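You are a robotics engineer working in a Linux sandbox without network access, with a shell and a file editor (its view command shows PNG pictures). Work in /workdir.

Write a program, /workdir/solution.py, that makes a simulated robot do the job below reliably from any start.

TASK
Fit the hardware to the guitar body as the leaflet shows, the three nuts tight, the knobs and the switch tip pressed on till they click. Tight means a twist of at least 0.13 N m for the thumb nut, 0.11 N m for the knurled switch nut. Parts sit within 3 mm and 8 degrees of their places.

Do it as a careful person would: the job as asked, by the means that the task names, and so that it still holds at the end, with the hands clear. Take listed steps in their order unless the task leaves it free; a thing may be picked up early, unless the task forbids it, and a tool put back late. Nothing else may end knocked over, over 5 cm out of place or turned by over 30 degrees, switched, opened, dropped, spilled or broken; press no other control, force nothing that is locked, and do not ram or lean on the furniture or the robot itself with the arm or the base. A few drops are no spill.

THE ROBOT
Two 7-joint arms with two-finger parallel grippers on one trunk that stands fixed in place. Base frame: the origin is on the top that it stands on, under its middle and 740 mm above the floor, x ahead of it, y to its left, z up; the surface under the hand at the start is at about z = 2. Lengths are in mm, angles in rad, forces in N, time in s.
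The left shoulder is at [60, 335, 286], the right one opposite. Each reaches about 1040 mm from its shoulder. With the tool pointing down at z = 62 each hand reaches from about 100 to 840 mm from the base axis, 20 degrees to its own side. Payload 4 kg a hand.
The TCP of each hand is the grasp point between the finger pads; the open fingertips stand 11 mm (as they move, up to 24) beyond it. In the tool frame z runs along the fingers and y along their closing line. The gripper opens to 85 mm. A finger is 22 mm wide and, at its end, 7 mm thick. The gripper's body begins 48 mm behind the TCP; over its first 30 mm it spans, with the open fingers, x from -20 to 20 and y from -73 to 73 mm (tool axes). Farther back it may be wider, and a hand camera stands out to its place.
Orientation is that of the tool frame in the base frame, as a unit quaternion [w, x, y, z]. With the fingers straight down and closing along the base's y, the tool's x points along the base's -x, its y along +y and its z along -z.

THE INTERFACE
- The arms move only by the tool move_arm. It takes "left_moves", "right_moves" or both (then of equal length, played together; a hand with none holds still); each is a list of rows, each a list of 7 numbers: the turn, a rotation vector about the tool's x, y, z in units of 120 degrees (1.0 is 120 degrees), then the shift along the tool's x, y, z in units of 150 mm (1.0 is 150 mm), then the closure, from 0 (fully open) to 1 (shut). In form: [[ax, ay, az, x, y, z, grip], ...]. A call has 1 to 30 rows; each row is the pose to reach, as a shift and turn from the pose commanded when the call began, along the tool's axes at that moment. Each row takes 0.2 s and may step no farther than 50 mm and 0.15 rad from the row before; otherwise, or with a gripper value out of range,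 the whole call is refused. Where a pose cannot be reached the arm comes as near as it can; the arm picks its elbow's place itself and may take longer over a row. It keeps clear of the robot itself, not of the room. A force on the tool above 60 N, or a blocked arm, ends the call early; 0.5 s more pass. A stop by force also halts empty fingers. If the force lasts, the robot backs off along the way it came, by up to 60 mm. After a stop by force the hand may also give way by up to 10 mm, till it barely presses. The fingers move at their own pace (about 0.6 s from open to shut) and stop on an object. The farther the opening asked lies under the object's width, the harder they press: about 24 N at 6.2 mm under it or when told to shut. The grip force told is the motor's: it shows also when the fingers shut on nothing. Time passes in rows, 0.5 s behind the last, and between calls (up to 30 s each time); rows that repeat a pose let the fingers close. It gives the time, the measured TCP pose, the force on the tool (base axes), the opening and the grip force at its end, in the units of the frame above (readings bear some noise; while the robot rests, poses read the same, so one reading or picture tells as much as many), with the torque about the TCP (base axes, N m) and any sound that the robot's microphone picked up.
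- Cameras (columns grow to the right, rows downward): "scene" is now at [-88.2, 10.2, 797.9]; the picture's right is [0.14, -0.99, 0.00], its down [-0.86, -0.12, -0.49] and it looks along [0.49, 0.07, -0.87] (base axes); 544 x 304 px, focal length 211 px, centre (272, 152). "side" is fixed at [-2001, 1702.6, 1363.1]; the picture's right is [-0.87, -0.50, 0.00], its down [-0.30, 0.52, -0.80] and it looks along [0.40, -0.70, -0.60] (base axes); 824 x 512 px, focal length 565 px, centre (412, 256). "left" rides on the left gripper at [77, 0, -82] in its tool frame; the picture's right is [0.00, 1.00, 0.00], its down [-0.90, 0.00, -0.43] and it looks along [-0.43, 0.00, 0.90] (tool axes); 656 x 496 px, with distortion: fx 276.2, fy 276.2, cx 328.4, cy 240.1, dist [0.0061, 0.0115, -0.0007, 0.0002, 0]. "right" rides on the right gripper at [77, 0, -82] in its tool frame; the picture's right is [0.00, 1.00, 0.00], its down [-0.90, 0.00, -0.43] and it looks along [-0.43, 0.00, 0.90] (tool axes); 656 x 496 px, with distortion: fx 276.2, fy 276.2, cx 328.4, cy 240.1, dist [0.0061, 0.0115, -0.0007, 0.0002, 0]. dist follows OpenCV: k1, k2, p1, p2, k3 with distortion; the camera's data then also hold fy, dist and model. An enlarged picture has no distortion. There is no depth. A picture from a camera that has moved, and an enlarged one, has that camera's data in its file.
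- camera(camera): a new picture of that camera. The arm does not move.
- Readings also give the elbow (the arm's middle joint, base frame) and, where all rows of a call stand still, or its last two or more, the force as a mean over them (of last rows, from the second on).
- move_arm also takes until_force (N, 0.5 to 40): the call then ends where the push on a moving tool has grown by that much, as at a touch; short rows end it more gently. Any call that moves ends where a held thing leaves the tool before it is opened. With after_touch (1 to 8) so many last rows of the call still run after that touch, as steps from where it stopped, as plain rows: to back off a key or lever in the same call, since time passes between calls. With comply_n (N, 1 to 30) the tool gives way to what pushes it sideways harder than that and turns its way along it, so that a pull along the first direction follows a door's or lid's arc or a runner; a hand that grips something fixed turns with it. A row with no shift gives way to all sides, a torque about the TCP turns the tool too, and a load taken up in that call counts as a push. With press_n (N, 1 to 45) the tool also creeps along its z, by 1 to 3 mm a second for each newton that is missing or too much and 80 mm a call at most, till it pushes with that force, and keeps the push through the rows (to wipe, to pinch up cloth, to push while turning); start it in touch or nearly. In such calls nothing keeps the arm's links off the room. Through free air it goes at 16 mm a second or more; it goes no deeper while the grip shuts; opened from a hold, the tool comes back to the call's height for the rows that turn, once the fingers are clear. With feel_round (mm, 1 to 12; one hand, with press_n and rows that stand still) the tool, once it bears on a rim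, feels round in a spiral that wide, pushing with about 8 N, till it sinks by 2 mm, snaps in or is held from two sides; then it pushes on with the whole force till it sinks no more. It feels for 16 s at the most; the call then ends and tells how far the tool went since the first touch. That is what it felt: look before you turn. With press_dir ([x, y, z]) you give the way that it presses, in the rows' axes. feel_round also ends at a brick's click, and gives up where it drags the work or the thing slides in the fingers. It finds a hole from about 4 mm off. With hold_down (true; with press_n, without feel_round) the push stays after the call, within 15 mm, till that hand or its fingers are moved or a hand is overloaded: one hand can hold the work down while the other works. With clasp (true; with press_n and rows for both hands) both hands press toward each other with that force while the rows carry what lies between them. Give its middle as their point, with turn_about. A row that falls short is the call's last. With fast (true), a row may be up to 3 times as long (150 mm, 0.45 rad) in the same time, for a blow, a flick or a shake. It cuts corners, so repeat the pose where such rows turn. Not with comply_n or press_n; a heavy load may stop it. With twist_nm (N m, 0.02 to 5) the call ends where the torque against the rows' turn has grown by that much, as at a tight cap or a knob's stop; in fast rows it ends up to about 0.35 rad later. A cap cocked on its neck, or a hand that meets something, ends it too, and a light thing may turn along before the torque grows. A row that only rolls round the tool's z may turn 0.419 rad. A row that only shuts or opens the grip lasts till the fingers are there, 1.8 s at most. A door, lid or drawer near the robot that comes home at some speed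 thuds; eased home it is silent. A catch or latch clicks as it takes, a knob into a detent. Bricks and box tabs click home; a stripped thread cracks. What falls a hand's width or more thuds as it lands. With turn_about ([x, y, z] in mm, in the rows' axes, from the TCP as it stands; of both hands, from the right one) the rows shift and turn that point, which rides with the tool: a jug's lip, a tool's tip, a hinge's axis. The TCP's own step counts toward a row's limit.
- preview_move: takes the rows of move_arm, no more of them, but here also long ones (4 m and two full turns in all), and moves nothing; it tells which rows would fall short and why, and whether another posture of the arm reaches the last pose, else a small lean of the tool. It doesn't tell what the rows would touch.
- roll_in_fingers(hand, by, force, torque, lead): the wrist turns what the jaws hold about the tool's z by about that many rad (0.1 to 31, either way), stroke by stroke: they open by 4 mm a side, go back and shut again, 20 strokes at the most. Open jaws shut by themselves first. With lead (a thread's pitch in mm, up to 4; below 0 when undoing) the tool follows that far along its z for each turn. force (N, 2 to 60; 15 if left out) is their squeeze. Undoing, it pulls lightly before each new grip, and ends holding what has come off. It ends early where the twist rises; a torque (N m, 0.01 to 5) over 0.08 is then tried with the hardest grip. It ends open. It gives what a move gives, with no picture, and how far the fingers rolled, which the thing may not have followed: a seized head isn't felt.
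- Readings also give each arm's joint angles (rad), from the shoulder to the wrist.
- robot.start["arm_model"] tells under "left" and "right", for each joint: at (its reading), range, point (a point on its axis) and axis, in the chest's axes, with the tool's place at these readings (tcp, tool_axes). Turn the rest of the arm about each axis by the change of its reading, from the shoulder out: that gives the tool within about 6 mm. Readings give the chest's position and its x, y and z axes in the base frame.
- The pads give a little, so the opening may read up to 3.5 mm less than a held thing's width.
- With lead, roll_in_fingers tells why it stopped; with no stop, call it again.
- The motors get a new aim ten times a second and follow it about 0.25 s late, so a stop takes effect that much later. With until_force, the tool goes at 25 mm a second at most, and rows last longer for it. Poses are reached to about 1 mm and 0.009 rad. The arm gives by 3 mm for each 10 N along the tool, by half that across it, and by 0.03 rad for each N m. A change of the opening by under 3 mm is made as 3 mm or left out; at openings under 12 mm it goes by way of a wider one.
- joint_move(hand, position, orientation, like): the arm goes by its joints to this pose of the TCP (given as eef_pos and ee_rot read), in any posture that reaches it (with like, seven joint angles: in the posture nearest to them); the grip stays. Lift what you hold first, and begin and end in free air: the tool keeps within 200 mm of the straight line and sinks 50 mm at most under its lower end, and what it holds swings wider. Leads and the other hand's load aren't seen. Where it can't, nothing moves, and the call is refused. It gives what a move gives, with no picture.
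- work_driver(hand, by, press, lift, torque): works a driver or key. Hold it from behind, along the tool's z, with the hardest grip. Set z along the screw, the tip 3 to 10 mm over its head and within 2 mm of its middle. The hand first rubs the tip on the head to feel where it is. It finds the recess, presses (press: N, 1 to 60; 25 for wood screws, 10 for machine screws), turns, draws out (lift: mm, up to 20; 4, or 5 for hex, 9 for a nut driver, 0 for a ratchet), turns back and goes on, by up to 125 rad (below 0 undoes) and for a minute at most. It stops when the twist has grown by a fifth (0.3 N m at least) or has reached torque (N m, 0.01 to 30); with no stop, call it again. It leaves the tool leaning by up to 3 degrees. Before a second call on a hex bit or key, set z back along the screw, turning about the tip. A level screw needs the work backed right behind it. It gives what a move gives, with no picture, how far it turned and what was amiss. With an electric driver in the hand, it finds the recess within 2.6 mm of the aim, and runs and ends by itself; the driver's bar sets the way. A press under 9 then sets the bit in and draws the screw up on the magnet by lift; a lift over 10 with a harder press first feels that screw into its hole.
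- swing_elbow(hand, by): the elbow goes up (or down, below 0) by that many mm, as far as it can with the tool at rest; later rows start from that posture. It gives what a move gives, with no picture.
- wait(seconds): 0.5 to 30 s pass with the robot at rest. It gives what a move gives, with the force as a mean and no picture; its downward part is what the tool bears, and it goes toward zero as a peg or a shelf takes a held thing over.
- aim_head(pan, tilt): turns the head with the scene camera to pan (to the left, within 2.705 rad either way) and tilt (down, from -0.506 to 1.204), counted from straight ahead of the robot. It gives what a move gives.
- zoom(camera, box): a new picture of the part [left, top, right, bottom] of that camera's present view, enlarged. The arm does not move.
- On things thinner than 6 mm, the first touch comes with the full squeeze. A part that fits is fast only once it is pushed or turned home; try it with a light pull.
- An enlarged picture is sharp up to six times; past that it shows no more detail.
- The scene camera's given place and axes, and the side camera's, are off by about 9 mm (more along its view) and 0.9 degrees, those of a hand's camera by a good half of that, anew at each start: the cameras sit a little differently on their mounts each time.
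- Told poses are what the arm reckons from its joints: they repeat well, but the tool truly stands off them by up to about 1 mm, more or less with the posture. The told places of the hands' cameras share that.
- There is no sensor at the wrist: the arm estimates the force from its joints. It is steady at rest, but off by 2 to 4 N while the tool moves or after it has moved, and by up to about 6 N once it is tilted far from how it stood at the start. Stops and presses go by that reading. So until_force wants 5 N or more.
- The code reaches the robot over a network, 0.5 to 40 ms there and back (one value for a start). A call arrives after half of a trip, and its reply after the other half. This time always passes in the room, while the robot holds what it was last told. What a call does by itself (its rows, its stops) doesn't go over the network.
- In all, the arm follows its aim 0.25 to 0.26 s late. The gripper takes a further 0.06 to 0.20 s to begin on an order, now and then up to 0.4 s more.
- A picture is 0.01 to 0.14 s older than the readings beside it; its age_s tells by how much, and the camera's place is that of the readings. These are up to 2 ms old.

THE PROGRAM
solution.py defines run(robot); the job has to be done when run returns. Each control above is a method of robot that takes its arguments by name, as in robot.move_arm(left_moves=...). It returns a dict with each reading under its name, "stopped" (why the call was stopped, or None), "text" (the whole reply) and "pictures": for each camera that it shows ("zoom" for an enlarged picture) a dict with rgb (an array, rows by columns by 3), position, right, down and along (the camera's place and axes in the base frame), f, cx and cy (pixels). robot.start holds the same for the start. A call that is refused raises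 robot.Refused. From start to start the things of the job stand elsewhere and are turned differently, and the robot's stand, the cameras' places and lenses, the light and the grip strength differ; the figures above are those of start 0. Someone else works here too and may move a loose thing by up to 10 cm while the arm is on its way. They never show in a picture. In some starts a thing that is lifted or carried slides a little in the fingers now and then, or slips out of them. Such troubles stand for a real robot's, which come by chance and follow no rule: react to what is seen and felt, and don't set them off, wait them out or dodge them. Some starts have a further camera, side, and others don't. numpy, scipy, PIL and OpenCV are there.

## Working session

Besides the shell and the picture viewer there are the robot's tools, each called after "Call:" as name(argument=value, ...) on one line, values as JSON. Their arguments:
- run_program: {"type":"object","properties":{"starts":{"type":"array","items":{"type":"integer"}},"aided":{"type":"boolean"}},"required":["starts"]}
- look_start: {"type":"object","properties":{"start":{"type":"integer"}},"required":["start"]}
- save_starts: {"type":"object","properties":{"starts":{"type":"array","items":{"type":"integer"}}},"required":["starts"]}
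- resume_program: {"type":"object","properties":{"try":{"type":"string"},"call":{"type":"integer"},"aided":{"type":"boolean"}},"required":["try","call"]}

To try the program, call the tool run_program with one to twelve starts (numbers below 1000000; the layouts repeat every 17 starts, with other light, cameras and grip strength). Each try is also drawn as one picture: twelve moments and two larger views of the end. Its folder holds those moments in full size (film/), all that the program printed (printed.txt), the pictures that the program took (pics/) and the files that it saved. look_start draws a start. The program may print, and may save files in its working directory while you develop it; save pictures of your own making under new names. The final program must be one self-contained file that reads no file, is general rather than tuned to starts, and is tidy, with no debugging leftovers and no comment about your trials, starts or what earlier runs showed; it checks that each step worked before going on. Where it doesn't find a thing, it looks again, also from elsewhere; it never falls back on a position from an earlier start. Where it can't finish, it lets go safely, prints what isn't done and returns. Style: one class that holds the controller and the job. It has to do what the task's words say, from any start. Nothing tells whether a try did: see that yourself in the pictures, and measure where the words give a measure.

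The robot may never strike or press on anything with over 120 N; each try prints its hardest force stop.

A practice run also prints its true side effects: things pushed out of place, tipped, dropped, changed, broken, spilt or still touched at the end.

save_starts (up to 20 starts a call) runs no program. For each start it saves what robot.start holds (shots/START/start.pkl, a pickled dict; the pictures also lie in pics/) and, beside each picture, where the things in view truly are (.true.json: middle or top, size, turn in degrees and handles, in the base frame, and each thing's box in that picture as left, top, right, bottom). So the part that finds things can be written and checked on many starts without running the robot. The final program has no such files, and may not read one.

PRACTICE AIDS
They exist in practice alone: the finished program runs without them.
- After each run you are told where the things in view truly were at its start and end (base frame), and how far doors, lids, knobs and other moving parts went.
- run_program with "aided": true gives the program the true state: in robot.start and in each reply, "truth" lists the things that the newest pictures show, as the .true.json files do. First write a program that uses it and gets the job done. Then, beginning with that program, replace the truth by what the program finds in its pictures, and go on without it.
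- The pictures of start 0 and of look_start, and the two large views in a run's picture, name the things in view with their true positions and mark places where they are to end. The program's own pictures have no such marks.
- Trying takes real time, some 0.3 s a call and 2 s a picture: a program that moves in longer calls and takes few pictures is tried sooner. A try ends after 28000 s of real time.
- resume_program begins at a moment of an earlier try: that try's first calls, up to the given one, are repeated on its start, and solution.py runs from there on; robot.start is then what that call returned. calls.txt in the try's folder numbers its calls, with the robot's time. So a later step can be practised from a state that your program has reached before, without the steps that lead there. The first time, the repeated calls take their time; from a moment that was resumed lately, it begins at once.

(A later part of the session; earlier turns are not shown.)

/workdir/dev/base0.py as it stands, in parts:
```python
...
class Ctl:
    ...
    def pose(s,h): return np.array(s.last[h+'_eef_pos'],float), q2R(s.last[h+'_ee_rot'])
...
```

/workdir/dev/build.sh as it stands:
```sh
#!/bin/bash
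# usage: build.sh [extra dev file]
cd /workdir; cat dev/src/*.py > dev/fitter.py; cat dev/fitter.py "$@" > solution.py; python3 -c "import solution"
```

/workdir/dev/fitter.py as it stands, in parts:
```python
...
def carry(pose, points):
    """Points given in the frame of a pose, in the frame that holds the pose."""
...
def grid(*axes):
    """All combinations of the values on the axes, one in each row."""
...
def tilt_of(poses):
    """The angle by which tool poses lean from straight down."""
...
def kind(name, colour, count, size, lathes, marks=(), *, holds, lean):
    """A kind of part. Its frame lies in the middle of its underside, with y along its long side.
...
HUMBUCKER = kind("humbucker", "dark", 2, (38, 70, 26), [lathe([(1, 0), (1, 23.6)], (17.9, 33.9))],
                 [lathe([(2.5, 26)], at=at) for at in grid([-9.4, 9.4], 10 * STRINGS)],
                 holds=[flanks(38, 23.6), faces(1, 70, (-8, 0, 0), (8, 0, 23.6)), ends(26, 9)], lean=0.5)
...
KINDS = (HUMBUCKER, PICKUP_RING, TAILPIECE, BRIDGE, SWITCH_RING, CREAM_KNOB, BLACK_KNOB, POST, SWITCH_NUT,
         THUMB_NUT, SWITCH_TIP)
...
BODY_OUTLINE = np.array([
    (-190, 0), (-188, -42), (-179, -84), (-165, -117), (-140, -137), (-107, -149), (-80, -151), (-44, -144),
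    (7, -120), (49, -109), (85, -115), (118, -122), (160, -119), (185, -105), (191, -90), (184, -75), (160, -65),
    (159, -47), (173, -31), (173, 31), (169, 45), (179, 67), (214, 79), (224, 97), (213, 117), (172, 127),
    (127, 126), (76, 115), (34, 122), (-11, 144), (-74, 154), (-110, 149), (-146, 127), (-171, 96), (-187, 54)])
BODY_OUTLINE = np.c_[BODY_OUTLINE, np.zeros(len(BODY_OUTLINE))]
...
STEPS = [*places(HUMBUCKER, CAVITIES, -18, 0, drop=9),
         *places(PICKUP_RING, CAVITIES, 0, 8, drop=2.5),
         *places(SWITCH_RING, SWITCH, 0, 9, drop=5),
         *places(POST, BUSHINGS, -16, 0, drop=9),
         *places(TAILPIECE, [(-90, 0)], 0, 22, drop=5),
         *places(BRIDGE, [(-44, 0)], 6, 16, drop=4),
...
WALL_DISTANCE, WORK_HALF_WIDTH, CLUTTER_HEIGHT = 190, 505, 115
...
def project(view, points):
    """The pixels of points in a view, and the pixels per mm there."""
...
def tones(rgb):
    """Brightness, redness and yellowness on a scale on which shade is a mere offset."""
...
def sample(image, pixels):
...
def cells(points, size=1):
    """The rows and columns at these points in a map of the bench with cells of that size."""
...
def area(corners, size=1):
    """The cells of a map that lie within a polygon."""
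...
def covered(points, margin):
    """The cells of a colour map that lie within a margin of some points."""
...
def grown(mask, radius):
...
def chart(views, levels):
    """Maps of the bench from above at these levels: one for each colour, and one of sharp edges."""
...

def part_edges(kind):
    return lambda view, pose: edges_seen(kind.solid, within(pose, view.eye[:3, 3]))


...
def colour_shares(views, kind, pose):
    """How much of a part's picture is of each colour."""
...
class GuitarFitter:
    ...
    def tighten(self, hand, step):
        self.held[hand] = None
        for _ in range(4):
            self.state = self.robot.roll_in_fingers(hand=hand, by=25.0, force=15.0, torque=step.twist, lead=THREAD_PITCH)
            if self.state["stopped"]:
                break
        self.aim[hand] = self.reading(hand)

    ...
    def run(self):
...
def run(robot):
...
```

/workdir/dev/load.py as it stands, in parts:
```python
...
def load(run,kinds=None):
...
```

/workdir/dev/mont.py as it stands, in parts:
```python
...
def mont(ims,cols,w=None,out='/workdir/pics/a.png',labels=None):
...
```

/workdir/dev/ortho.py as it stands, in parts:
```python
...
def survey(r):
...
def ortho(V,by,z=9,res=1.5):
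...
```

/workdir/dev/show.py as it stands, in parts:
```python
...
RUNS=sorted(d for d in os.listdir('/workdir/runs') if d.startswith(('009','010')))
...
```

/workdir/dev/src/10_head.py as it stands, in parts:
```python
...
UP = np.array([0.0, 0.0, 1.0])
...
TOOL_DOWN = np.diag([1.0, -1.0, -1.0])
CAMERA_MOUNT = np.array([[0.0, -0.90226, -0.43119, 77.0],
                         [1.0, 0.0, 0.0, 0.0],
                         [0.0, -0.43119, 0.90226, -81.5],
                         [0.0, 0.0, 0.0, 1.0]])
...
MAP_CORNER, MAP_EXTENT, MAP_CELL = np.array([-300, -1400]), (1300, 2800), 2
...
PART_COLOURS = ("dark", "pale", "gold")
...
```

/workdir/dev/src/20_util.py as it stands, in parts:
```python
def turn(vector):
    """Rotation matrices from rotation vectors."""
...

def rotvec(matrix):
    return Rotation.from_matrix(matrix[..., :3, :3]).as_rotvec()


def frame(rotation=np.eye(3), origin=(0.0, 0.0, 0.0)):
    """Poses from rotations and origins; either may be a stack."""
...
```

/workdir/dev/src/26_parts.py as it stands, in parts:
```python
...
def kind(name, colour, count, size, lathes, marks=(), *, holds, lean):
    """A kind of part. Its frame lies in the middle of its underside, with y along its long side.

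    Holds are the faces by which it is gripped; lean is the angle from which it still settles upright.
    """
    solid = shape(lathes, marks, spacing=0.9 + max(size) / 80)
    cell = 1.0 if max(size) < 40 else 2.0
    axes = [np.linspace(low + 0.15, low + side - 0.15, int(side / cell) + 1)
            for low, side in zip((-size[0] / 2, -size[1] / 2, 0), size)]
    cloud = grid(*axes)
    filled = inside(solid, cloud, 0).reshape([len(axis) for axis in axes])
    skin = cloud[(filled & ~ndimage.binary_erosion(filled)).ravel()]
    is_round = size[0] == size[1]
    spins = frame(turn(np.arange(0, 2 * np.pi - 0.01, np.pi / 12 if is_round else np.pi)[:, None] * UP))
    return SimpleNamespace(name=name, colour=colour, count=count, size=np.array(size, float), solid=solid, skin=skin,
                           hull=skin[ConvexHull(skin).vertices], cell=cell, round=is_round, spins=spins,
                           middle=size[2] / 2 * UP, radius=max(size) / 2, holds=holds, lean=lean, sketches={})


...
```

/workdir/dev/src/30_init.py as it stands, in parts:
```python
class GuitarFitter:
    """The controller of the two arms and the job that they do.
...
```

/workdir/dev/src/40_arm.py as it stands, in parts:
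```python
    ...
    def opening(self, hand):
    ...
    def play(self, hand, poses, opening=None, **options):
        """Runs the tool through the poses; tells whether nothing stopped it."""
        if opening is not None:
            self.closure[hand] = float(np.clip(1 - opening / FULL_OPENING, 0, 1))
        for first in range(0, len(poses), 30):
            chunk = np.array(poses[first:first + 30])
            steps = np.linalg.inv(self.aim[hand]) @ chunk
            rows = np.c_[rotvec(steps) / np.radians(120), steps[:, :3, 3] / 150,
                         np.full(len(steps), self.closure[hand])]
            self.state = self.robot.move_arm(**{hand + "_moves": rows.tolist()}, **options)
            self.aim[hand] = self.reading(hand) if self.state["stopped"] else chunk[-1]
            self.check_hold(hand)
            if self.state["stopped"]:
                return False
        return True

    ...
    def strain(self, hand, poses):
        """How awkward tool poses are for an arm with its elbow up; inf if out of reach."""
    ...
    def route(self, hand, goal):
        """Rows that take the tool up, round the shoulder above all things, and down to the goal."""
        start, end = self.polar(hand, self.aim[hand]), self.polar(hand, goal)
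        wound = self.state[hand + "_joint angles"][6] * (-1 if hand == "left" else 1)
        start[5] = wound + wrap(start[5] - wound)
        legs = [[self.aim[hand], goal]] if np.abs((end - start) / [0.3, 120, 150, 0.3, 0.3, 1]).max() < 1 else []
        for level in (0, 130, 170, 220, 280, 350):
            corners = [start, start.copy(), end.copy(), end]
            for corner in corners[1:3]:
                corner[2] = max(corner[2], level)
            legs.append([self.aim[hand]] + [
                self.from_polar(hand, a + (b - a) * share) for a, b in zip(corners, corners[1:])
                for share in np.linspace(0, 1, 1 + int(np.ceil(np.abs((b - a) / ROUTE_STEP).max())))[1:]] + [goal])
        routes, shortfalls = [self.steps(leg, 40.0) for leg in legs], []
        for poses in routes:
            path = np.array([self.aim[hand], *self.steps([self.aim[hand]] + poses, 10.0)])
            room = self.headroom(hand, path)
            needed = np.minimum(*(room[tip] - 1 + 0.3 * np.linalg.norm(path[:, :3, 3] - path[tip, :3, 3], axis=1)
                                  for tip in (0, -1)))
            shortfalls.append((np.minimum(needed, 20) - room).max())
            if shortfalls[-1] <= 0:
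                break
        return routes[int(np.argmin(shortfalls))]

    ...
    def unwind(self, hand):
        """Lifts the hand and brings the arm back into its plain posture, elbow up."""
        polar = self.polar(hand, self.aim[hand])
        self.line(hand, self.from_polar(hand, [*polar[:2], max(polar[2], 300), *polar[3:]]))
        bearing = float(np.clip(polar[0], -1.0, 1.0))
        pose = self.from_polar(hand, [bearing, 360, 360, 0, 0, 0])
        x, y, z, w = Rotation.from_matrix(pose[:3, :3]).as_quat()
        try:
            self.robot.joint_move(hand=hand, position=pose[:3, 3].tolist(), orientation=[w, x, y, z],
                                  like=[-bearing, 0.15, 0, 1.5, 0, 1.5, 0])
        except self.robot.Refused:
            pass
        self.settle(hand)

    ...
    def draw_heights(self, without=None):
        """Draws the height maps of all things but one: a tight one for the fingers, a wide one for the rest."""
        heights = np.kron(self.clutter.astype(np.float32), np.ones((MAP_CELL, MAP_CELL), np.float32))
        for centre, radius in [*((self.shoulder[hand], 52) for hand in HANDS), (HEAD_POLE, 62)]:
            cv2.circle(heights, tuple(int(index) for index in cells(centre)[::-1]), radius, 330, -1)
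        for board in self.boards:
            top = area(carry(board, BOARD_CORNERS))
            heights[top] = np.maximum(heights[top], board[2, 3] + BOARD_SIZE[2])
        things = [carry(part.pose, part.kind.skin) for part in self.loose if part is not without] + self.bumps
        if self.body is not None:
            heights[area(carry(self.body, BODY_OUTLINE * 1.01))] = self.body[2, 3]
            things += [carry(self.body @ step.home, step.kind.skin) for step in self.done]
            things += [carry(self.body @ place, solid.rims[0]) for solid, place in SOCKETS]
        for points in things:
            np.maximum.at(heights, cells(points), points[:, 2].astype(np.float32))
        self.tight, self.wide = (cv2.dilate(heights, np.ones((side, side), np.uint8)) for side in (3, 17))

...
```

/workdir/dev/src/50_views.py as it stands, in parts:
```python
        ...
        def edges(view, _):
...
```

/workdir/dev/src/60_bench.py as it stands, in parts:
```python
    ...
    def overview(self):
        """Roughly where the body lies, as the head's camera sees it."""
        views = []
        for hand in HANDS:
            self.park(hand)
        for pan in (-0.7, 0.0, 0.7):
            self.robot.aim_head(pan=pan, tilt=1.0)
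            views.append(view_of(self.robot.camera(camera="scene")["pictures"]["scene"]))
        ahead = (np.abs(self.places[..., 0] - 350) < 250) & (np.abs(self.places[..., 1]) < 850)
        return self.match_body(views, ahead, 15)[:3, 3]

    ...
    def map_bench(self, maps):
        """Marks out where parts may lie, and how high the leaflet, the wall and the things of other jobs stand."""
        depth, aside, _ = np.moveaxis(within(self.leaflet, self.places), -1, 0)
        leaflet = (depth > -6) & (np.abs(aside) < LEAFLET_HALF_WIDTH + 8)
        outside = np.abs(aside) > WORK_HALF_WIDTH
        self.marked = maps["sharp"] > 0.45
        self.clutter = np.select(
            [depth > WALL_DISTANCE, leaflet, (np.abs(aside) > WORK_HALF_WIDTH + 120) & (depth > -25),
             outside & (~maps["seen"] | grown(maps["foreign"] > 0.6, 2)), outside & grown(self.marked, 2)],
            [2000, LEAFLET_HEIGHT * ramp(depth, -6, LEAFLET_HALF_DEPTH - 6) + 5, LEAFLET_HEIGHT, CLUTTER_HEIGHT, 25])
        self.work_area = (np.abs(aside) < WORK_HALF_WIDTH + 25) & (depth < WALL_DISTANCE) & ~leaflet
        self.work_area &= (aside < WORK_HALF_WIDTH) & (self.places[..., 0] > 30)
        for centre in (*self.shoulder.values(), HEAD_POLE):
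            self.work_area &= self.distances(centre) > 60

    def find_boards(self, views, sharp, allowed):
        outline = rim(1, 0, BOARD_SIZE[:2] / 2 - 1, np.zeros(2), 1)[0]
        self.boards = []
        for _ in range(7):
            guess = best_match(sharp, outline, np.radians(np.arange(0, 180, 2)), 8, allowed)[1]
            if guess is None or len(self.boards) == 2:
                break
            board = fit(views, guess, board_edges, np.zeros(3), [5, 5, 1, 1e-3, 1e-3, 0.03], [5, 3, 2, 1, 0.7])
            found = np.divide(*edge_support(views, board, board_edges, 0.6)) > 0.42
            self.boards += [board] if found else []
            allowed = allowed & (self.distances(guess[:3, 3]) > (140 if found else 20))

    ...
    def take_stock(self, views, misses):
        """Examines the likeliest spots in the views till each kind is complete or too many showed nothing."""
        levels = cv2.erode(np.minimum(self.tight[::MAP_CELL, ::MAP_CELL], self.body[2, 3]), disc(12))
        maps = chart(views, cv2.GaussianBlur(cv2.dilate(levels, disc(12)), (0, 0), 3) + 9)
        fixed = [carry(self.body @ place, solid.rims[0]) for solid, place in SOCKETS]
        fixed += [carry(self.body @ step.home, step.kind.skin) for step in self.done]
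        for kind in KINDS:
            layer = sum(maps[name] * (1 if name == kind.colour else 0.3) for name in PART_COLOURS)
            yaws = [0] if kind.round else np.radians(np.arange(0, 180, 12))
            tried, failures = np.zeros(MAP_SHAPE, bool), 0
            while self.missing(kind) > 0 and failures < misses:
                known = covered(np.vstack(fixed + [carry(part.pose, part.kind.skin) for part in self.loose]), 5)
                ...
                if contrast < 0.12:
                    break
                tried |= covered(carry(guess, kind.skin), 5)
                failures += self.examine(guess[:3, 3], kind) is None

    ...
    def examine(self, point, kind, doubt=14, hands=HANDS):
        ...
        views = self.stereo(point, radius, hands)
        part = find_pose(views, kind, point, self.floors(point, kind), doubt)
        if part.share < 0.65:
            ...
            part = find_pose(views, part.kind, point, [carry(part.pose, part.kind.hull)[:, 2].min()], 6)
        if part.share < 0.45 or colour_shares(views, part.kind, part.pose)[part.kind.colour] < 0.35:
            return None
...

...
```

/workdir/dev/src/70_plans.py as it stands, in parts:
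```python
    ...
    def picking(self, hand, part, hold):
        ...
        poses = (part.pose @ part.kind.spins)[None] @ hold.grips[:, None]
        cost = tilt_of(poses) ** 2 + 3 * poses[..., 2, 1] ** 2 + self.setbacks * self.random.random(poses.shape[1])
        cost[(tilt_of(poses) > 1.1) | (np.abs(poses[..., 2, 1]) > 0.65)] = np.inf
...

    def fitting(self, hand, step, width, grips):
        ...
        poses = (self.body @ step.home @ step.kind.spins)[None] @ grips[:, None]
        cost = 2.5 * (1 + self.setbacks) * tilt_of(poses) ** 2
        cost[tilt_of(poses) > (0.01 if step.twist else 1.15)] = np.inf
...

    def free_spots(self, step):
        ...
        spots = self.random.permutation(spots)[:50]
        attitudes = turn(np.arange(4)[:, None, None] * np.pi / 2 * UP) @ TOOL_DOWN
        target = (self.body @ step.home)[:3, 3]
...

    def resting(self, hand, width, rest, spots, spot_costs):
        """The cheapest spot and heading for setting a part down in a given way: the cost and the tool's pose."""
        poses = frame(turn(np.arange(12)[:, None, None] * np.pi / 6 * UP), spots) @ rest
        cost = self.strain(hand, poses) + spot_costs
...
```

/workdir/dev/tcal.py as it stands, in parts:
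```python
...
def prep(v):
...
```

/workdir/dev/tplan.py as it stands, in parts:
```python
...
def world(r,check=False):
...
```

```bash
cd /workdir/dev; python3 - <<'E'
s=open('src/70_plans.py').read()
s=s.replace("turn(np.arange(4)[:, None, None] * np.pi / 2 * UP) @ TOOL_DOWN","headings(4)[:, None] @ TOOL_DOWN")
s=s.replace("turn(np.arange(12)[:, None, None] * np.pi / 6 * UP)","headings(12)[:, None]")
open('src/70_plans.py','w').write(s)
s=open('src/20_util.py').read()
s=s.replace('def rotvec(','''def headings(count):
    """Rotations that divide a full turn about the vertical evenly."""
    return turn(np.arange(count)[:, None] * 2 * np.pi / count * UP)


def rotvec(''')
open('src/20_util.py','w').write(s)
s=open('src/26_parts.py').read()
s=s.replace("frame(turn(np.arange(0, 2 * np.pi - 0.01, np.pi / 12 if is_round else np.pi)[:, None] * UP))","frame(headings(24 if is_round else 2))")
open('src/26_parts.py','w').write(s)
E
./build.sh; export OMP_NUM_THREADS=1 OPENBLAS_NUM_THREADS=1; time python3 tplan.py 1 1
```

```text
009_start0 boards 2 body 0.63 z 44.9 parts 15/15 34s x tailpie [164. 352.] x bridge [164. 348.] x bridge [390. 246.] x bridge [262.   8.] x bridge [278. 332.] x bridge [ 724. -316.] x bridge [ 724. -456.] x bridge [128. 164.] x bridge [ 84. 140.] x thumb n [ 452. -244.] x switch  [ 450. -242.] x switch  [ 460. -244.]
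   humbucker  T  0 [ 565. -280.   -1.] right direct c2.8 w38 gap6.0 pick0 place0 lift4.5 tipz [ 0.   0.  14.3] 0.4s
   humbucker  T 19 [ 212. -296.   13.] left direct c4.3 w70 gap6.0 pick16 place10 lift6.5 tipz [-0.43 -0.   14.26] 0.2s
   pickup rin T 12 [ 447. -421.   10.] right direct c0.8 w47 gap6.0 pick12 place0 lift1.8 tipz [-0. -0. -1.] 0.3s
   pickup rin T  0 [ 361. -260.   17.] left direct c0.9 w47 gap6.0 pick0 place0 lift0.0 tipz [0. 0. 1.] 0.1s
   switch rin T  0 [ 483. -279.   25.] right direct c0.5 w34 gap6.0 pick0 place0 lift1.8 tipz [ 0.  0. -1.] 0.7s
   bridge pos T  0 [112. 160.  -1.] right direct c0.6 w17.6 gap6.0 pick0 place0 lift2.0 tipz [-0.   0.  14.8] 2.0s
   bridge pos T  4 [362. 260.   4.] right direct c0.5 w17.6 gap6.0 pick4 place0 lift2.0 tipz [-0.  -0.  14.8] 0.7s
   tailpiece  T  0 [281. 469.  -0.] left direct c1.5 w20 gap6.0 pick10 place10 lift0.0 tipz [0.   4.55 4.25] 0.1s
   knurled sw T  1 [ 216. -409.   -1.] left RELAY c6.8 w18.6 gap6.0 pick20 place20 lift0.0 tipz [ 1.91 -7.14  5.53] 0.4s
   thumb nut  T  0 [155. 195.  -1.] right direct c1.1 w17.8 gap6.0 pick0 place0 lift0.0 tipz [-0.  -0.   2.5] 0.9s
   thumb nut  T  0 [182. 128.  -1.] right direct c1.2 w17.8 gap6.0 pick0 place0 lift0.0 tipz [-0.  -0.   2.5] 0.5s
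   cream tone T  0 [253. 335.  17.] right direct c1.0 w21.8 gap6.0 pick10 place10 lift0.0 tipz [0.43 0.43 3.05] 0.9s
   cream tone T  0 [565. 312.  -1.] left direct c1.1 w21.8 gap6.0 pick10 place10 lift0.0 tipz [-4.55  0.    3.75] 0.5s
   black volu T  7 [413. 244.   0.] left direct c1.3 w21.8 gap6.0 pick7 place0 lift0.0 tipz [-0.  -7.5  1.5] 0.9s
   black volu T  0 [293. 346.  16.] right direct c1.3 w21.8 gap6.0 pick10 place10 lift0.0 tipz [0.09 0.34 4.53] 0.5s
009_start14 boards 2 body 0.64 z 45.3 parts 13/14 34s x humbuck [716. 220.] x humbuck [ 406. -120.] x humbuck [434. -28.] x humbuck [426. -84.] x humbuck [394. 122.] x humbuck [434.  12.] x humbuck [ 368. -142.] x humbuck [432.  54.] x knurled [ 326. -246.] x knurled [ 326. -246.] x knurled [ 326. -246.] x knurled [ 326. -246.]
   humbucker  T  0 [ 406. -840.   17.] right direct c2.7 w38 gap6.0 pick0 place0 lift4.5 tipz [ 0.   0.  14.3] 0.3s
   pickup rin T  5 [ 166. -862.    1.] right direct c2.3 w47 gap6.0 pick5 place0 lift0.0 tipz [-0. -0.  3.] 0.2s
   pickup ring FAIL there is no room for the fingers
   switch rin T  0 [ 489. -856.   25.] right direct c1.3 w34 gap6.0 pick10 place10 lift3.7 tipz [ 0.35 -0.   -0.97] 0.4s
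   bridge pos T  0 [ 191. -130.    0.] right direct c1.7 w17.6 gap6.0 pick20 place20 lift3.0 tipz [-8.13 -2.18 17.61] 2.1s
   bridge pos T  1 [ 193. -276.   -1.] right direct c2.3 w17.6 gap6.0 pick31 place30 lift3.2 tipz [-7.36 -4.25 19.09] 0.9s
   tailpiece  T 90 [ 435. -142.    9.] right RELAY c7.9 w14 gap6.0 pick10 place90 lift0.0 tipz [3.45 0.61 7.  ] 0.3s
   bridge     T 26 [ 290. -343.   14.] right direct c2.2 w14 gap6.0 pick23 place20 lift0.0 tipz [-0.   -4.96  3.58] 0.1s
   thumb nut  T  0 [ 393. -246.   17.] right direct c0.7 w17.8 gap6.0 pick0 place0 lift0.0 tipz [-0.   0.   1.5] 0.7s
   cream tone T  7 [ 466. -356.    0.] right direct c1.0 w21.8 gap6.0 pick3 place10 lift0.0 tipz [-0.   -3.07  0.88] 0.9s
   cream tone T  0 [ 550. -252.   -1.] right direct c0.8 w21.8 gap6.0 pick0 place0 lift0.0 tipz [-0. -0.  3.] 0.5s
   black volu T  0 [ 380. -301.   18.] right direct c0.8 w21.8 gap6.0 pick10 place10 lift0.0 tipz [-4.81  0.    2.27] 1.4s
   black volu T  0 [ 435. -269.   17.] right direct c0.5 w21.8 gap6.0 pick0 place0 lift0.0 tipz [ 0.  -0.   1.5] 0.7s
real	0m44.965s
user	1m25.127s
sys	0m2.164s
```

```bash
cd /workdir/dev; cat > tdark.py <<'E'
from ortho import *
ims=[]
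for r in ('009_start14','010_start90','010_start216'):
    V,T=survey(r); V=[prep(v) for v in V]; M=chart(V,16.); by=[t for t in T if t['name']=='guitar body'][0]['centre'][1]
    r0,c0=cells(np.array([0,by-620]),2); r1,c1=cells(np.array([740,by+620]),2)
    im=np.dstack([M[n] for n in('dark','pale','gold')])[r0:r1,c0:c1][::-1,::-1]
    ims+=[(im*255).astype(np.uint8),ortho(V,by,16,2)[10:380,50:670]]
    for t in T:
        if t['name'] in('humbucker','black volume knob'):
            v=min(V,key=lambda v:np.linalg.norm(v.tag[1][:2]-t['centre'][:2])); u=project(v,np.array(t['centre'],float)+grid(np.arange(-7,8),np.arange(-7,8),[6]))[0]
            print(r,t['name'],np.percentile(sample(v.tones,u)[:,0],[10,50]),np.median(v.tones[...,0]))
    for q in ([500,by+200,0],[230,by-210,0]):
        v=min(V,key=lambda v:np.linalg.norm(v.tag[1][:2]-q[:2])); u=project(v,np.array(q,float)+grid(np.arange(-7,8),np.arange(-7,8),[0]))[0]; print(' mat',np.median(sample(v.tones,u),0))
mont(ims,2)
E
python3 tdark.py
```

```text
009_start14 humbucker [-0.15 -0.1 ] -0.22205892
009_start14 humbucker [-1.11 -0.95] -0.22205892
009_start14 black volume knob [-1.62 -1.48] -0.3197295
009_start14 black volume knob [-1.6  -1.42] -0.3197295
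 mat [-0.64 -0.03 -0.07]
 mat [-0.75 -0.04 -0.09]
010_start90 humbucker [-0.03  0.36] 0.12891842
010_start90 humbucker [-1.67 -1.62] 0.048787296
010_start90 black volume knob [-1.4  -1.22] 0.0628023
010_start90 black volume knob [-1.44 -1.34] -0.10153875
 mat [-0.46 -0.05 -0.03]
 mat [-0.56  0.02 -0.02]
010_start216 humbucker [-0.36  0.18] -0.026594074
010_start216 humbucker [-1.13 -1.02] 0.16497028
010_start216 black volume knob [-1.55 -1.13] 0.08342375
010_start216 black volume knob [-1.91 -1.5 ] -0.108154595
 mat [-0.68 -0.06 -0.01]
 mat [-0.56 -0.09 -0.05]
```

View /workdir/pics/a.png

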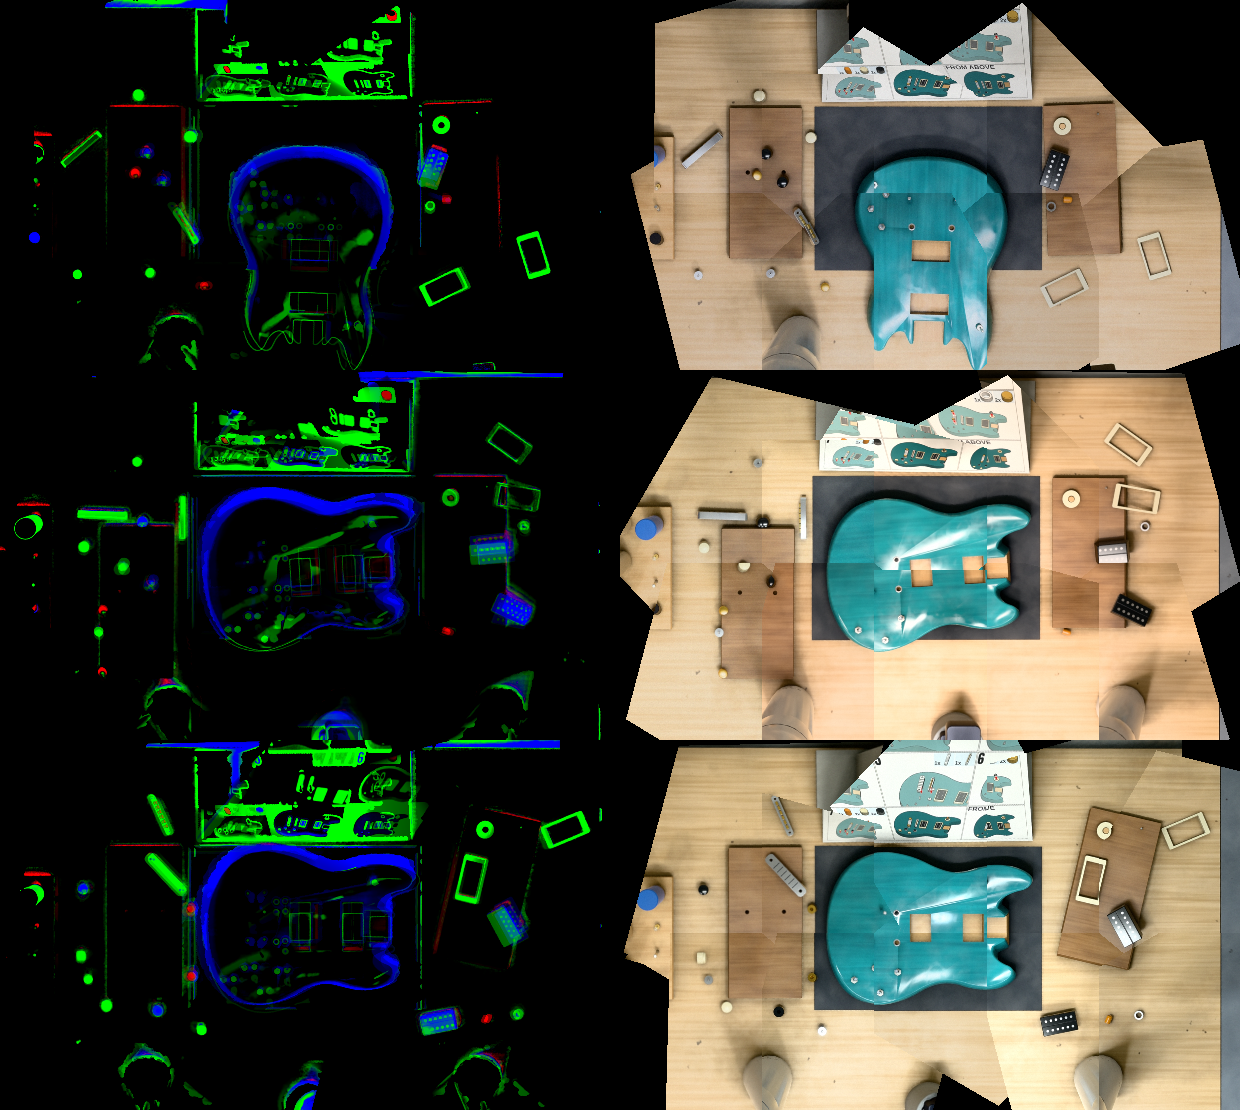

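```bash
cd /workdir/dev; python3 - <<'E'
import json,glob,pickle,numpy as np
from fitter import KINDS
N={k.name:k for k in KINDS}
from show import *
for L in range(17):
    T={}
    for f in glob.glob(f'../shots/{L}/pics/*.true.json'):
        for t in json.load(open(f))['things']: T[t['name'],tuple(t['centre'])]=t
    for r in RUNS:
        if int(r.split('start')[1])%17==L:
            for t in load(r,('none',))[1]: T[t['name'],tuple(t['centre'])]=t
    b=[t for t in T.values() if t['name']=='guitar body'][0]
    P=[t for t in T.values() if t['name'] in N]; c=np.array([t['centre'] for t in P])
    print(L,b['centre'],b['yaw'],len(P),'x',c[:,0].min(),c[:,0].max(),'dy',c[:,1].min()-b['centre'][1],c[:,1].max()-b['centre'][1],[(t['name'],t['centre'],t['yaw']) for t in T.values() if 'ar leaf' in t['name']])
    if L==14: print([(t['name'],t['centre']) for t in P])
E
```

```text
0 [365.0, 7.0, 37.0] -90.0 16 x 113.0 565.0 dy -429.0 462.0 []
1 [329.0, 201.0, 37.0] -86.0 19 x 84.0 583.0 dy -432.0 444.0 []
2 [364.0, 7.0, 37.0] -90.0 20 x 153.0 603.0 dy -433.0 450.0 []
3 [364.0, 107.0, 37.0] -90.0 17 x 126.0 531.0 dy -444.0 417.0 [('guitar leaflet', [637.0, 124.0, 133.0], -90.0)]
4 [350.0, 51.0, 37.0] -91.0 17 x 98.0 569.0 dy -452.0 448.0 []
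5 [337.0, 51.0, 37.0] -87.0 19 x 136.0 594.0 dy -428.0 453.0 [('guitar leaflet', [634.0, 62.0, 133.0], -91.0), ('guitar leaflet', [634.0, 63.0, 133.0], -91.0)]
6 [347.0, 104.0, 37.0] -91.0 19 x 115.0 658.0 dy -426.0 467.0 [('guitar leaflet', [634.0, 110.0, 133.0], -90.0)]
7 [365.0, 7.0, 37.0] -90.0 19 x 154.0 573.0 dy -440.0 464.0 [('guitar leaflet', [634.0, 10.0, 133.0], -90.0)]
8 [283.0, -10.0, 37.0] -1.0 17 x 170.0 575.0 dy -428.0 468.0 []
9 [364.0, 7.0, 37.0] -90.0 15 x 146.0 587.0 dy -434.0 451.0 []
10 [357.0, -90.0, 37.0] -93.0 15 x 155.0 567.0 dy -435.0 465.0 []
11 [364.0, 7.0, 37.0] -90.0 18 x 92.0 596.0 dy -412.0 449.0 [('guitar leaflet', [637.0, 43.0, 133.0], -90.0)]
12 [365.0, 7.0, 37.0] -90.0 18 x 159.0 590.0 dy -514.0 454.0 [('guitar leaflet', [635.0, 12.0, 133.0], -89.0)]
13 [344.0, -7.0, 37.0] -88.0 15 x 167.0 592.0 dy -433.0 453.0 []
14 [220.0, -594.0, 37.0] 178.0 15 x 164.0 553.0 dy -448.0 463.0 []
[('humbucker', [553.0, -1002.0, 13.0]), ('pickup ring', [164.0, -864.0, 4.0]), ('bridge post', [194.0, -276.0, 16.0]), ('humbucker', [406.0, -841.0, 31.0]), ('pickup ring', [229.0, -1042.0, 4.0]), ('bridge post', [191.0, -131.0, 16.0]), ('bridge', [291.0, -346.0, 21.0]), ('tailpiece', [440.0, -138.0, 10.0]), ('switch ring', [489.0, -857.0, 27.0]), ('thumb nut', [166.0, -384.0, 6.0]), ('black volume knob', [435.0, -269.0, 27.0]), ('cream tone knob', [466.0, -356.0, 10.0]), ('thumb nut', [393.0, -246.0, 24.0]), ('black volume knob', [381.0, -301.0, 27.0]), ('cream tone knob', [550.0, -252.0, 9.0])]
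15 [365.0, -93.0, 37.0] -90.0 15 x 118.0 592.0 dy -425.0 462.0 []
16 [365.0, -193.0, 37.0] -90.0 15 x 165.0 602.0 dy -457.0 446.0 []
```

```bash
cd /workdir/dev; python3 - <<'E'
s=open('src/60_bench.py').read()
s=s.replace('''        fixed = [carry(self.body @ place''','''        body = area(carry(self.body, BODY_OUTLINE), MAP_CELL)
        maps["dark"] *= np.where(grown(body, 11) & grown(~body, 5), 0.3, 1).astype(np.float32)
        fixed = [carry(self.body @ place''')
s=s.replace('''            layer = sum(maps[name] * (1 if name == kind.colour else 0.3) for name in PART_COLOURS)
''','''            glare = 0.8 if kind is HUMBUCKER else 0.3
            layer = sum(maps[name] * (1 if name == kind.colour else glare) for name in PART_COLOURS)
''')
s=s.replace("tried |= covered(carry(guess, kind.skin), 5)","tried |= covered(carry(guess, np.vstack([kind.skin, 0.4 * kind.skin])), 5)")
s=s.replace("(depth < WALL_DISTANCE) & ~leaflet","(depth < WALL_DISTANCE - 30) & ~leaflet")
s=s.replace("if part.share < 0.45 or colour_shares(views, part.kind, part.pose)[part.kind.colour] < 0.35:","if part.share < 0.45 or (kind.round and colour_shares(views, part.kind, part.pose)[kind.colour] < 0.35):")
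open('src/60_bench.py','w').write(s)
s=open('src/70_plans.py').read()
s=s.replace("cost = tilt_of(poses) ** 2 + 3 *","cost = 0.7 * tilt_of(poses) + tilt_of(poses) ** 2 + 3 *")
s=s.replace("cost = 2.5 * (1 + self.setbacks) * tilt_of(poses) ** 2","cost = (1 + self.setbacks) * (1.5 * tilt_of(poses) + 1.5 * tilt_of(poses) ** 2)")
open('src/70_plans.py','w').write(s)
E
./build.sh; export OMP_NUM_THREADS=1 OPENBLAS_NUM_THREADS=1; python3 - <<'E'
import cProfile,pstats,sys
from tplan import *
cProfile.run("f=world('010_start216')",'/tmp/p'); pstats.Stats('/tmp/p').sort_stats('cumtime').print_stats(22); print(f.log,len(f.loose),f.nmine,f.boards)
E
```

```text
Sat Dec 26 19:01:35 2026    /tmp/p

         253326 function calls (253298 primitive calls) in 31.234 seconds

   Ordered by: cumulative time
   List reduced from 373 to 22 due to restriction <22>

   ncalls  tottime  percall  cumtime  percall filename:lineno(function)
        1    0.000    0.000   31.234   31.234 {built-in method builtins.exec}
        1    0.000    0.000   31.234   31.234 <string>:1(<module>)
        1    0.000    0.000   31.234   31.234 /workdir/dev/tplan.py:5(world)
        1    0.003    0.003   30.755   30.755 /workdir/dev/fitter.py:1146(find_bench)
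       30    0.343    0.011   25.112    0.837 /workdir/dev/fitter.py:636(best_match)
      579   24.361    0.042   24.361    0.042 {filter2D}
        1    0.002    0.002   15.563   15.563 /workdir/dev/fitter.py:1180(find_boards)
        1    0.042    0.042    7.501    7.501 /workdir/dev/fitter.py:1208(take_stock)
        1    0.001    0.001    4.787    4.787 /workdir/dev/fitter.py:1127(match_body)
        3    0.256    0.085    2.556    0.852 /workdir/dev/fitter.py:615(chart)
       24    0.002    0.000    1.077    0.045 /workdir/dev/tplan.py:13(ex)
       16    0.062    0.004    1.071    0.067 /workdir/dev/fitter.py:1254(note)
       19    0.232    0.012    0.955    0.050 /workdir/dev/fitter.py:982(draw_heights)
     8914    0.892    0.000    0.892    0.000 {method 'reduce' of 'numpy.ufunc' objects}
       30    0.040    0.001    0.711    0.024 /workdir/dev/fitter.py:574(islands)
        4    0.012    0.003    0.653    0.163 /workdir/dev/fitter.py:490(fit)
     1227    0.633    0.001    0.633    0.001 {dilate}
       30    0.347    0.012    0.567    0.019 /workdir/dev/fitter.py:559(colours)
      240    0.013    0.000    0.540    0.002 /workdir/dev/fitter.py:446(trace)
       76    0.027    0.000    0.495    0.007 {built-in method builtins.sum}
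       90    0.020    0.000    0.450    0.005 /workdir/dev/fitter.py:576(<genexpr>)


['x knurled [ 190. -422.]', 'x knurled [ 532. -112.]', 'x knurled [532. -24.]', 'x knurled [532. 192.]', 'x knurled [ 572. -218.]', 'x knurled [ 532. -128.]', 'x knurled [ 642. -218.]', 'x knurled [532.  -8.]'] 16 16 [array([[  1.  ,  -0.  ,   0.  , 375.  ],
       [  0.  ,   1.  ,   0.  , 337.19],
       [ -0.  ,  -0.  ,   1.  ,  -3.85],
       [  0.  ,   0.  ,   0.  ,   1.  ]]), array([[  -0.97,   -0.23,   -0.  ,  443.62],
       [   0.23,   -0.97,   -0.  , -350.27],
       [  -0.  ,   -0.01,    1.  ,   -1.12],
       [   0.  ,    0.  ,    0.  ,    1.  ]])]
```

```bash
cd /workdir/dev; sed -i 's/\[5, 5, 1, 1e-3, 1e-3, 0.03\], \[5, 3, 2, 1, 0.7\])/[5, 5, 1e-3, 1e-4, 1e-4, 0.03], [5, 3, 2, 1, 0.7])/; s/heights\[top\] = np.maximum(heights\[top\], board\[2, 3\] + BOARD_SIZE\[2\])/heights[top] = np.maximum(heights[top], BOARD_SIZE[2])/' src/60_bench.py src/40_arm.py
cat > logged.py <<'E'

# ---- development logging
import pickle, time, traceback, re
np.set_printoptions(precision=2, suppress=True, linewidth=250)
LOG=open('log.txt','w'); VIEWS=[]; DEPTH=[0]
def say(*a): print(' '*DEPTH[0]+' '.join(str(x) for x in a),file=LOG,flush=True)
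def brief(x):
    if isinstance(x,np.ndarray):
        if x.shape==(4,4): return f"<{x[:3,3]} z{x[:3,2]} yaw{np.degrees(np.arctan2(x[1,0],x[0,0])):.2f}>"
        return str(x) if x.size<8 else f"arr{x.shape}"
    if isinstance(x,SimpleNamespace):
        if hasattr(x,'skin'): return x.name
        if hasattr(x,'rgb'): return f"v{getattr(x,'index','')}"
        if hasattr(x,'home'): return f"step{[s is x for s in STEPS].index(True)}"
        return '{'+' '.join(f"{k}={brief(v)}" for k,v in vars(x).items())+'}'
    if isinstance(x,(list,tuple)): return '['+' '.join(brief(v) for v in x[:13])+']'
    if isinstance(x,float): return f"{x:.3f}".rstrip('0')
    return 'fn' if callable(x) else str(x)
class Rec:
    def __init__(s,r): s._r=r; s.start=r.start; s.Refused=r.Refused; s.nz=0; s.n=0; s.truth=[]
    def __getattr__(s,n):
        f=getattr(s._r,n)
        def g(**k):
            try: o=f(**k)
            except s.Refused as e: say('REFUSED',n,e); raise
            s.n+=1
            if n=='zoom': s.nz+=1; s.truth=o.get('truth') or []
            h=k.get('hand') or ('left' if 'left_moves' in k else 'right')
            opt={a:b for a,b in k.items() if not a.endswith('moves')}
            extra={a:b for a,b in o.items() if not a.startswith(('left','right','chest','head')) and a not in('text','pictures','t','truth','stopped')}
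            if n in('move_arm','roll_in_fingers','joint_move') and (opt or o.get('stopped') or extra):
                say(f"#{s.n} {n} {h} {brief(list(opt.values()))} -> t{o['t']} {o[h+'_eef_pos']} F{o[h+'_force']} M{o[h+'_moment']} w{o[h+'_grip_width']} STOP={o.get('stopped')} {extra}")
                if n!='move_arm' or 'press_n' in k or extra: say('   TEXT',' | '.join(l for l in o['text'].split('\n') if not l.startswith(('left_','right_','chest','head','t:','truth'))) [:700])
            return o
        return g
def traced(f,name,method):
    def g(*a,**k):
        args=brief(list(a[1:] if method else a)+list(k.values()))
        if name in NEST: say(f"{name} {args}"+(f" #{a[0].robot.n} cpu{time.process_time():.0f}" if method else '')); DEPTH[0]+=1
        try: r=f(*a,**k)
        except RuntimeError as e:
            if name in NEST: say('!!',e)
            raise
        finally: DEPTH[0]-=name in NEST
        if name in NEST:
            if r is not None: say(' =',brief(r))
        else: say(f"{name} {args} = {brief(r)}")
        if name in AFTER: say(' ',AFTER[name](*a))
        return r
    return g
def truth_of(f,kind,p):
    c=[t for t in f.robot.truth if t['name']==kind.name]
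    if not c: return ''
    t=min(c,key=lambda t:np.linalg.norm(np.array(t['centre'])-p)); return f"TRUE {t['centre']} yaw{t['yaw']} T{t['tilt']} z{t['foot_top_z']}"
NEST='calibrate find_bench measure_body take_stock examine attempt plan pick check_grip set_down locate_place insert bear_down tighten press_home inspect unwind'.split()
AFTER=dict(calibrate=lambda f,h:f"mount {f.mount[h][:3,3]-CAMERA_MOUNT[:3,3]}",
  measure_body=lambda f,*a:f"body {brief(f.body)} boards {brief(f.boards)} leaflet {brief(f.leaflet)}",
  pick=lambda f,p:f"width {f.opening(p.hand)} inhand {brief(np.linalg.inv(f.held[p.hand].grip))}",
  check_grip=lambda f,h:f"inhand {brief(np.linalg.inv(f.held[h].grip))} "+truth_of(f,f.held[h].kind,f.aim[h][:3,3])+f" est {carry(f.aim[h]@np.linalg.inv(f.held[h].grip),f.held[h].kind.middle)}",
  inspect=lambda f,h,s,b:f"inspected {brief(getattr(f,'inspected',None))} "+truth_of(f,s.kind,carry(b,s.home[:3,3]))+f" home {carry(b@s.home,s.kind.middle)}")
for _n in NEST+['seat_of']:
    if hasattr(GuitarFitter,_n): setattr(GuitarFitter,_n,traced(getattr(GuitarFitter,_n),_n,True))
_pic=GuitarFitter.picture
def _picture(f,hand,box):
    before=f.aim[hand]; v=_pic(f,hand,box); v.index=f.robot.nz-1
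    VIEWS.append(dict(index=v.index,hand=hand,tool=v.tool,eye=v.eye,focal=v.focal,centre=v.centre,opening=v.opening,joints=f.state[hand+'_joint angles'],call=f.robot.n))
    d=v.tool[:3,3]-before[:3,3]
    say(f"pic v{v.index} {hand} at {v.tool[:3,3].round()} tilt{np.degrees(tilt_of(v.tool)):.0f} aimerr {d} q{np.round(f.state[hand+'_joint angles'],1)}")
    return v
GuitarFitter.picture=_picture
_es=edge_support
def edge_support(views,pose,edges,tolerance=0.3):
    r=_es(views,pose,edges,tolerance)
    if 'part_edges' not in edges.__qualname__: say(f"support {edges.__qualname__[:12]} {r[0]:.0f}/{r[1]:.0f}={r[0]/(r[1]+1e-9):.2f}")
    return r
find_pose=traced(find_pose,'find_pose',False)
_refit=refit
def refit(views,kind,pose,spread,reaches):
    r=_refit(views,kind,pose,spread,reaches)
    if spread[0]!=5: say(f"refit {brief(views)} moved {r.pose[:3,3]-pose[:3,3]} rot {np.degrees(rotvec(r.pose@np.linalg.inv(pose)))} share {r.share:.2f}")
    return r
_fly=GuitarFitter.fly
def _fly2(f,hand,goal,opening=None):
    try: return _fly(f,hand,goal,opening)
    except RuntimeError as e: say('FLY',e,brief(goal),'strain',f.strain(hand,goal)); raise
GuitarFitter.fly=_fly2
_unw=GuitarFitter.unwind
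def _unw2(f,hand): say('stuck at',brief(f.aim[hand]),f.state[hand+'_joint angles'],f.state['text'][-300:].replace('\n','|')); _unw(f,hand)
GuitarFitter.unwind=_unw2
def run(robot):
    f=GuitarFitter(Rec(robot))
    if 'TWEAK' in globals(): TWEAK(f)
    try: f.run()
    except Exception: say(traceback.format_exc()); print(traceback.format_exc()[-600:])
    finally:
        pickle.dump(dict(views=VIEWS,body=f.body,mount=f.mount,boards=f.boards,leaflet=f.leaflet),open('log.pkl','wb')); say('END cpu',time.process_time(),'calls',f.robot.n,'pics',f.robot.nz)
E
cat > few.py <<'E'

ATTEMPTS=3
E
./build.sh logged.py few.py; rm -f /workdir/log.txt
```

```text
cat: logged.py: No such file or directory
cat: few.py: No such file or directory
```

Call:
run_program(starts=[0,7], aided=true)

```text
start 0: the program ran to its end; ended at 1298 s after 583 calls; force stops 0; side effects: none; picture: runs/011_start0/film.png
truly, at the start (base frame, mm): guitar body middle [365.0, 7.0, 37.0], turned -90.0 degrees; humbucker middle [565.0, -281.0, 13.0], turned 40.0 degrees; pickup ring middle [361.0, -260.0, 22.0], turned -179.0 degrees; humbucker middle [208.0, -295.0, 26.0], turned 55.0 degrees; pickup ring middle [446.0, -422.0, 15.0], turned 22.0 degrees; bridge post middle [362.0, 259.0, 20.0], turned -51.0 degrees; bridge middle [164.0, 357.0, 7.0], turned -163.0 degrees; tailpiece middle [282.0, 469.0, 7.0], turned 136.0 degrees; switch ring middle [483.0, -279.0, 27.0], turned -90.0 degrees; thumb nut middle [155.0, 195.0, 6.0], turned -21.0 degrees; black volume knob middle [293.0, 346.0, 27.0], turned -16.0 degrees; cream tone knob middle [565.0, 312.0, 9.0], turned 156.0 degrees; thumb nut middle [182.0, 128.0, 6.0], turned -76.0 degrees; black volume knob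 middle [413.0, 245.0, 10.0], turned 122.0 degrees; cream tone knob middle [253.0, 335.0, 27.0], turned 21.0 degrees; knurled switch nut middle [216.0, -409.0, 4.0], turned -21.0 degrees
truly, at the end (base frame, mm): guitar body middle [365.0, 7.0, 37.0], turned -90.0 degrees; humbucker middle [365.0, 24.0, 45.0], turned 90.0 degrees; pickup ring middle [365.0, -74.0, 50.0], turned -90.0 degrees; humbucker middle [365.0, -74.0, 45.0], turned -90.0 degrees; pickup ring middle [365.0, 24.0, 50.0], turned 90.0 degrees; bridge post middle [111.0, 131.0, 8.0], turned -39.0 degrees; bridge middle [164.0, 357.0, 7.0], turned -163.0 degrees; tailpiece middle [282.0, 469.0, 7.0], turned 136.0 degrees; switch ring middle [457.0, -112.0, 47.0], turned -133.0 degrees; thumb nut middle [155.0, 195.0, 6.0], turned -21.0 degrees; black volume knob middle [293.0, 346.0, 27.0], turned -16.0 degrees; cream tone knob middle [565.0, 312.0, 9.0], turned 156.0 degrees; black volume knob middle [413.0, 245.0, 10.0], turned 122.0 degrees; cream tone knob middle [253.0, 335.0, 27.0], turned 21.0 degrees; knurled switch nut middle [216.0, -409.0, 4.0], turned -21.0 degrees; switch tip middle [452.0, -235.0, 6.0], turned 78.0 degrees
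the bench: the arm fell short of its goal
the bench: the arm fell short of its goal
the bench: the arm fell short of its goal
pickup ring: the arm fell short of its goal
switch ring: the arm fell short of its goal
bridge post: the arm fell short of its goal
bridge post: the body is not where it seemed to be
bridge post: the body is not where it seemed to be
bridge post: the body is not where it seemed to be
bridge post: the body is not where it seemed to be
bridge post: the body is not where it seemed to be
bridge post: the body is not where it seemed to be
bridge post: the body is not where it seemed to be
bridge post: it slipped out of the fingers
Not fitted: bridge post, bridge post, tailpiece, bridge, knurled switch nut, thumb nut, thumb nut, switch tip, cream tone knob, cream tone knob, black volume knob, black volume knob

start 7: the program ran to its end; ended at 1217 s after 475 calls; force stops 0; side effects: none; picture: runs/011_start7/film.png
truly, at the start (base frame, mm): guitar body middle [365.0, 7.0, 37.0], turned -90.0 degrees; humbucker middle [562.0, -300.0, 13.0], turned 158.0 degrees; pickup ring middle [549.0, -433.0, 4.0], turned -92.0 degrees; humbucker middle [178.0, -265.0, 13.0], turned 135.0 degrees; pickup ring middle [312.0, -418.0, 4.0], turned 98.0 degrees; bridge post middle [301.0, 471.0, 16.0], turned 22.0 degrees; bridge middle [339.0, 337.0, 25.0], turned -82.0 degrees; tailpiece middle [460.0, 416.0, 7.0], turned 90.0 degrees; switch ring middle [483.0, -279.0, 27.0], turned -90.0 degrees; black volume knob middle [573.0, 295.0, 9.0], turned -42.0 degrees; cream tone knob middle [262.0, 343.0, 27.0], turned -75.0 degrees; thumb nut middle [528.0, 369.0, 24.0], turned -160.0 degrees; black volume knob middle [167.0,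 117.0, 9.0], turned 72.0 degrees; cream tone knob middle [154.0, 354.0, 9.0], turned 148.0 degrees; knurled switch nut middle [428.0, -394.0, 9.0], turned -178.0 degrees; switch tip middle [510.0, -215.0, 8.0], turned 40.0 degrees
truly, at the end (base frame, mm): guitar body middle [364.0, 7.0, 37.0], turned -90.0 degrees; humbucker middle [365.0, 24.0, 45.0], turned -91.0 degrees; pickup ring middle [365.0, 24.0, 50.0], turned -90.0 degrees; bridge post middle [157.0, 241.0, 16.0], turned 123.0 degrees; humbucker middle [365.0, -74.0, 45.0], turned 90.0 degrees; pickup ring middle [312.0, -418.0, 4.0], turned 98.0 degrees; bridge post middle [301.0, 471.0, 16.0], turned 22.0 degrees; bridge middle [339.0, 337.0, 25.0], turned -82.0 degrees; tailpiece middle [460.0, 416.0, 7.0], turned 90.0 degrees; switch ring middle [483.0, -279.0, 27.0], turned -90.0 degrees; black volume knob middle [573.0, 295.0, 9.0], turned -42.0 degrees; cream tone knob middle [262.0, 343.0, 27.0], turned -75.0 degrees; thumb nut middle [528.0, 369.0, 24.0], turned -160.0 degrees; black volume knob middle [167.0, 117.0, 9.0], turned 72.0 degrees; cream tone knob middle [154.0, 354.0, 9.0], turned 148.0 degrees; knurled switch nut middle [428.0, -394.0, 9.0], turned -178.0 degrees
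the bench: the arm fell short of its goal
the bench: the arm fell short of its goal
the bench: the arm fell short of its goal
the bench: the arm fell short of its goal
the bench: the arm fell short of its goal
humbucker: the fingers did not close on it as they should
pickup ring: there is no room for the fingers
pickup ring: there is no room for the fingers
pickup ring: there is no room for the fingers
pickup ring: there is no room for the fingers
pickup ring: there is no room for the fingers
pickup ring: there is no room for the fingers
pickup ring: there is no room for the fingers
pickup ring: there is no room for the fingers
pickup ring: there is no room for the fingers
Not fitted: pickup ring, switch ring, bridge post, bridge post, tailpiece, bridge, knurled switch nut, thumb nut, thumb nut, switch tip, cream tone knob, cream tone knob, black volume knob, black volume knob
```

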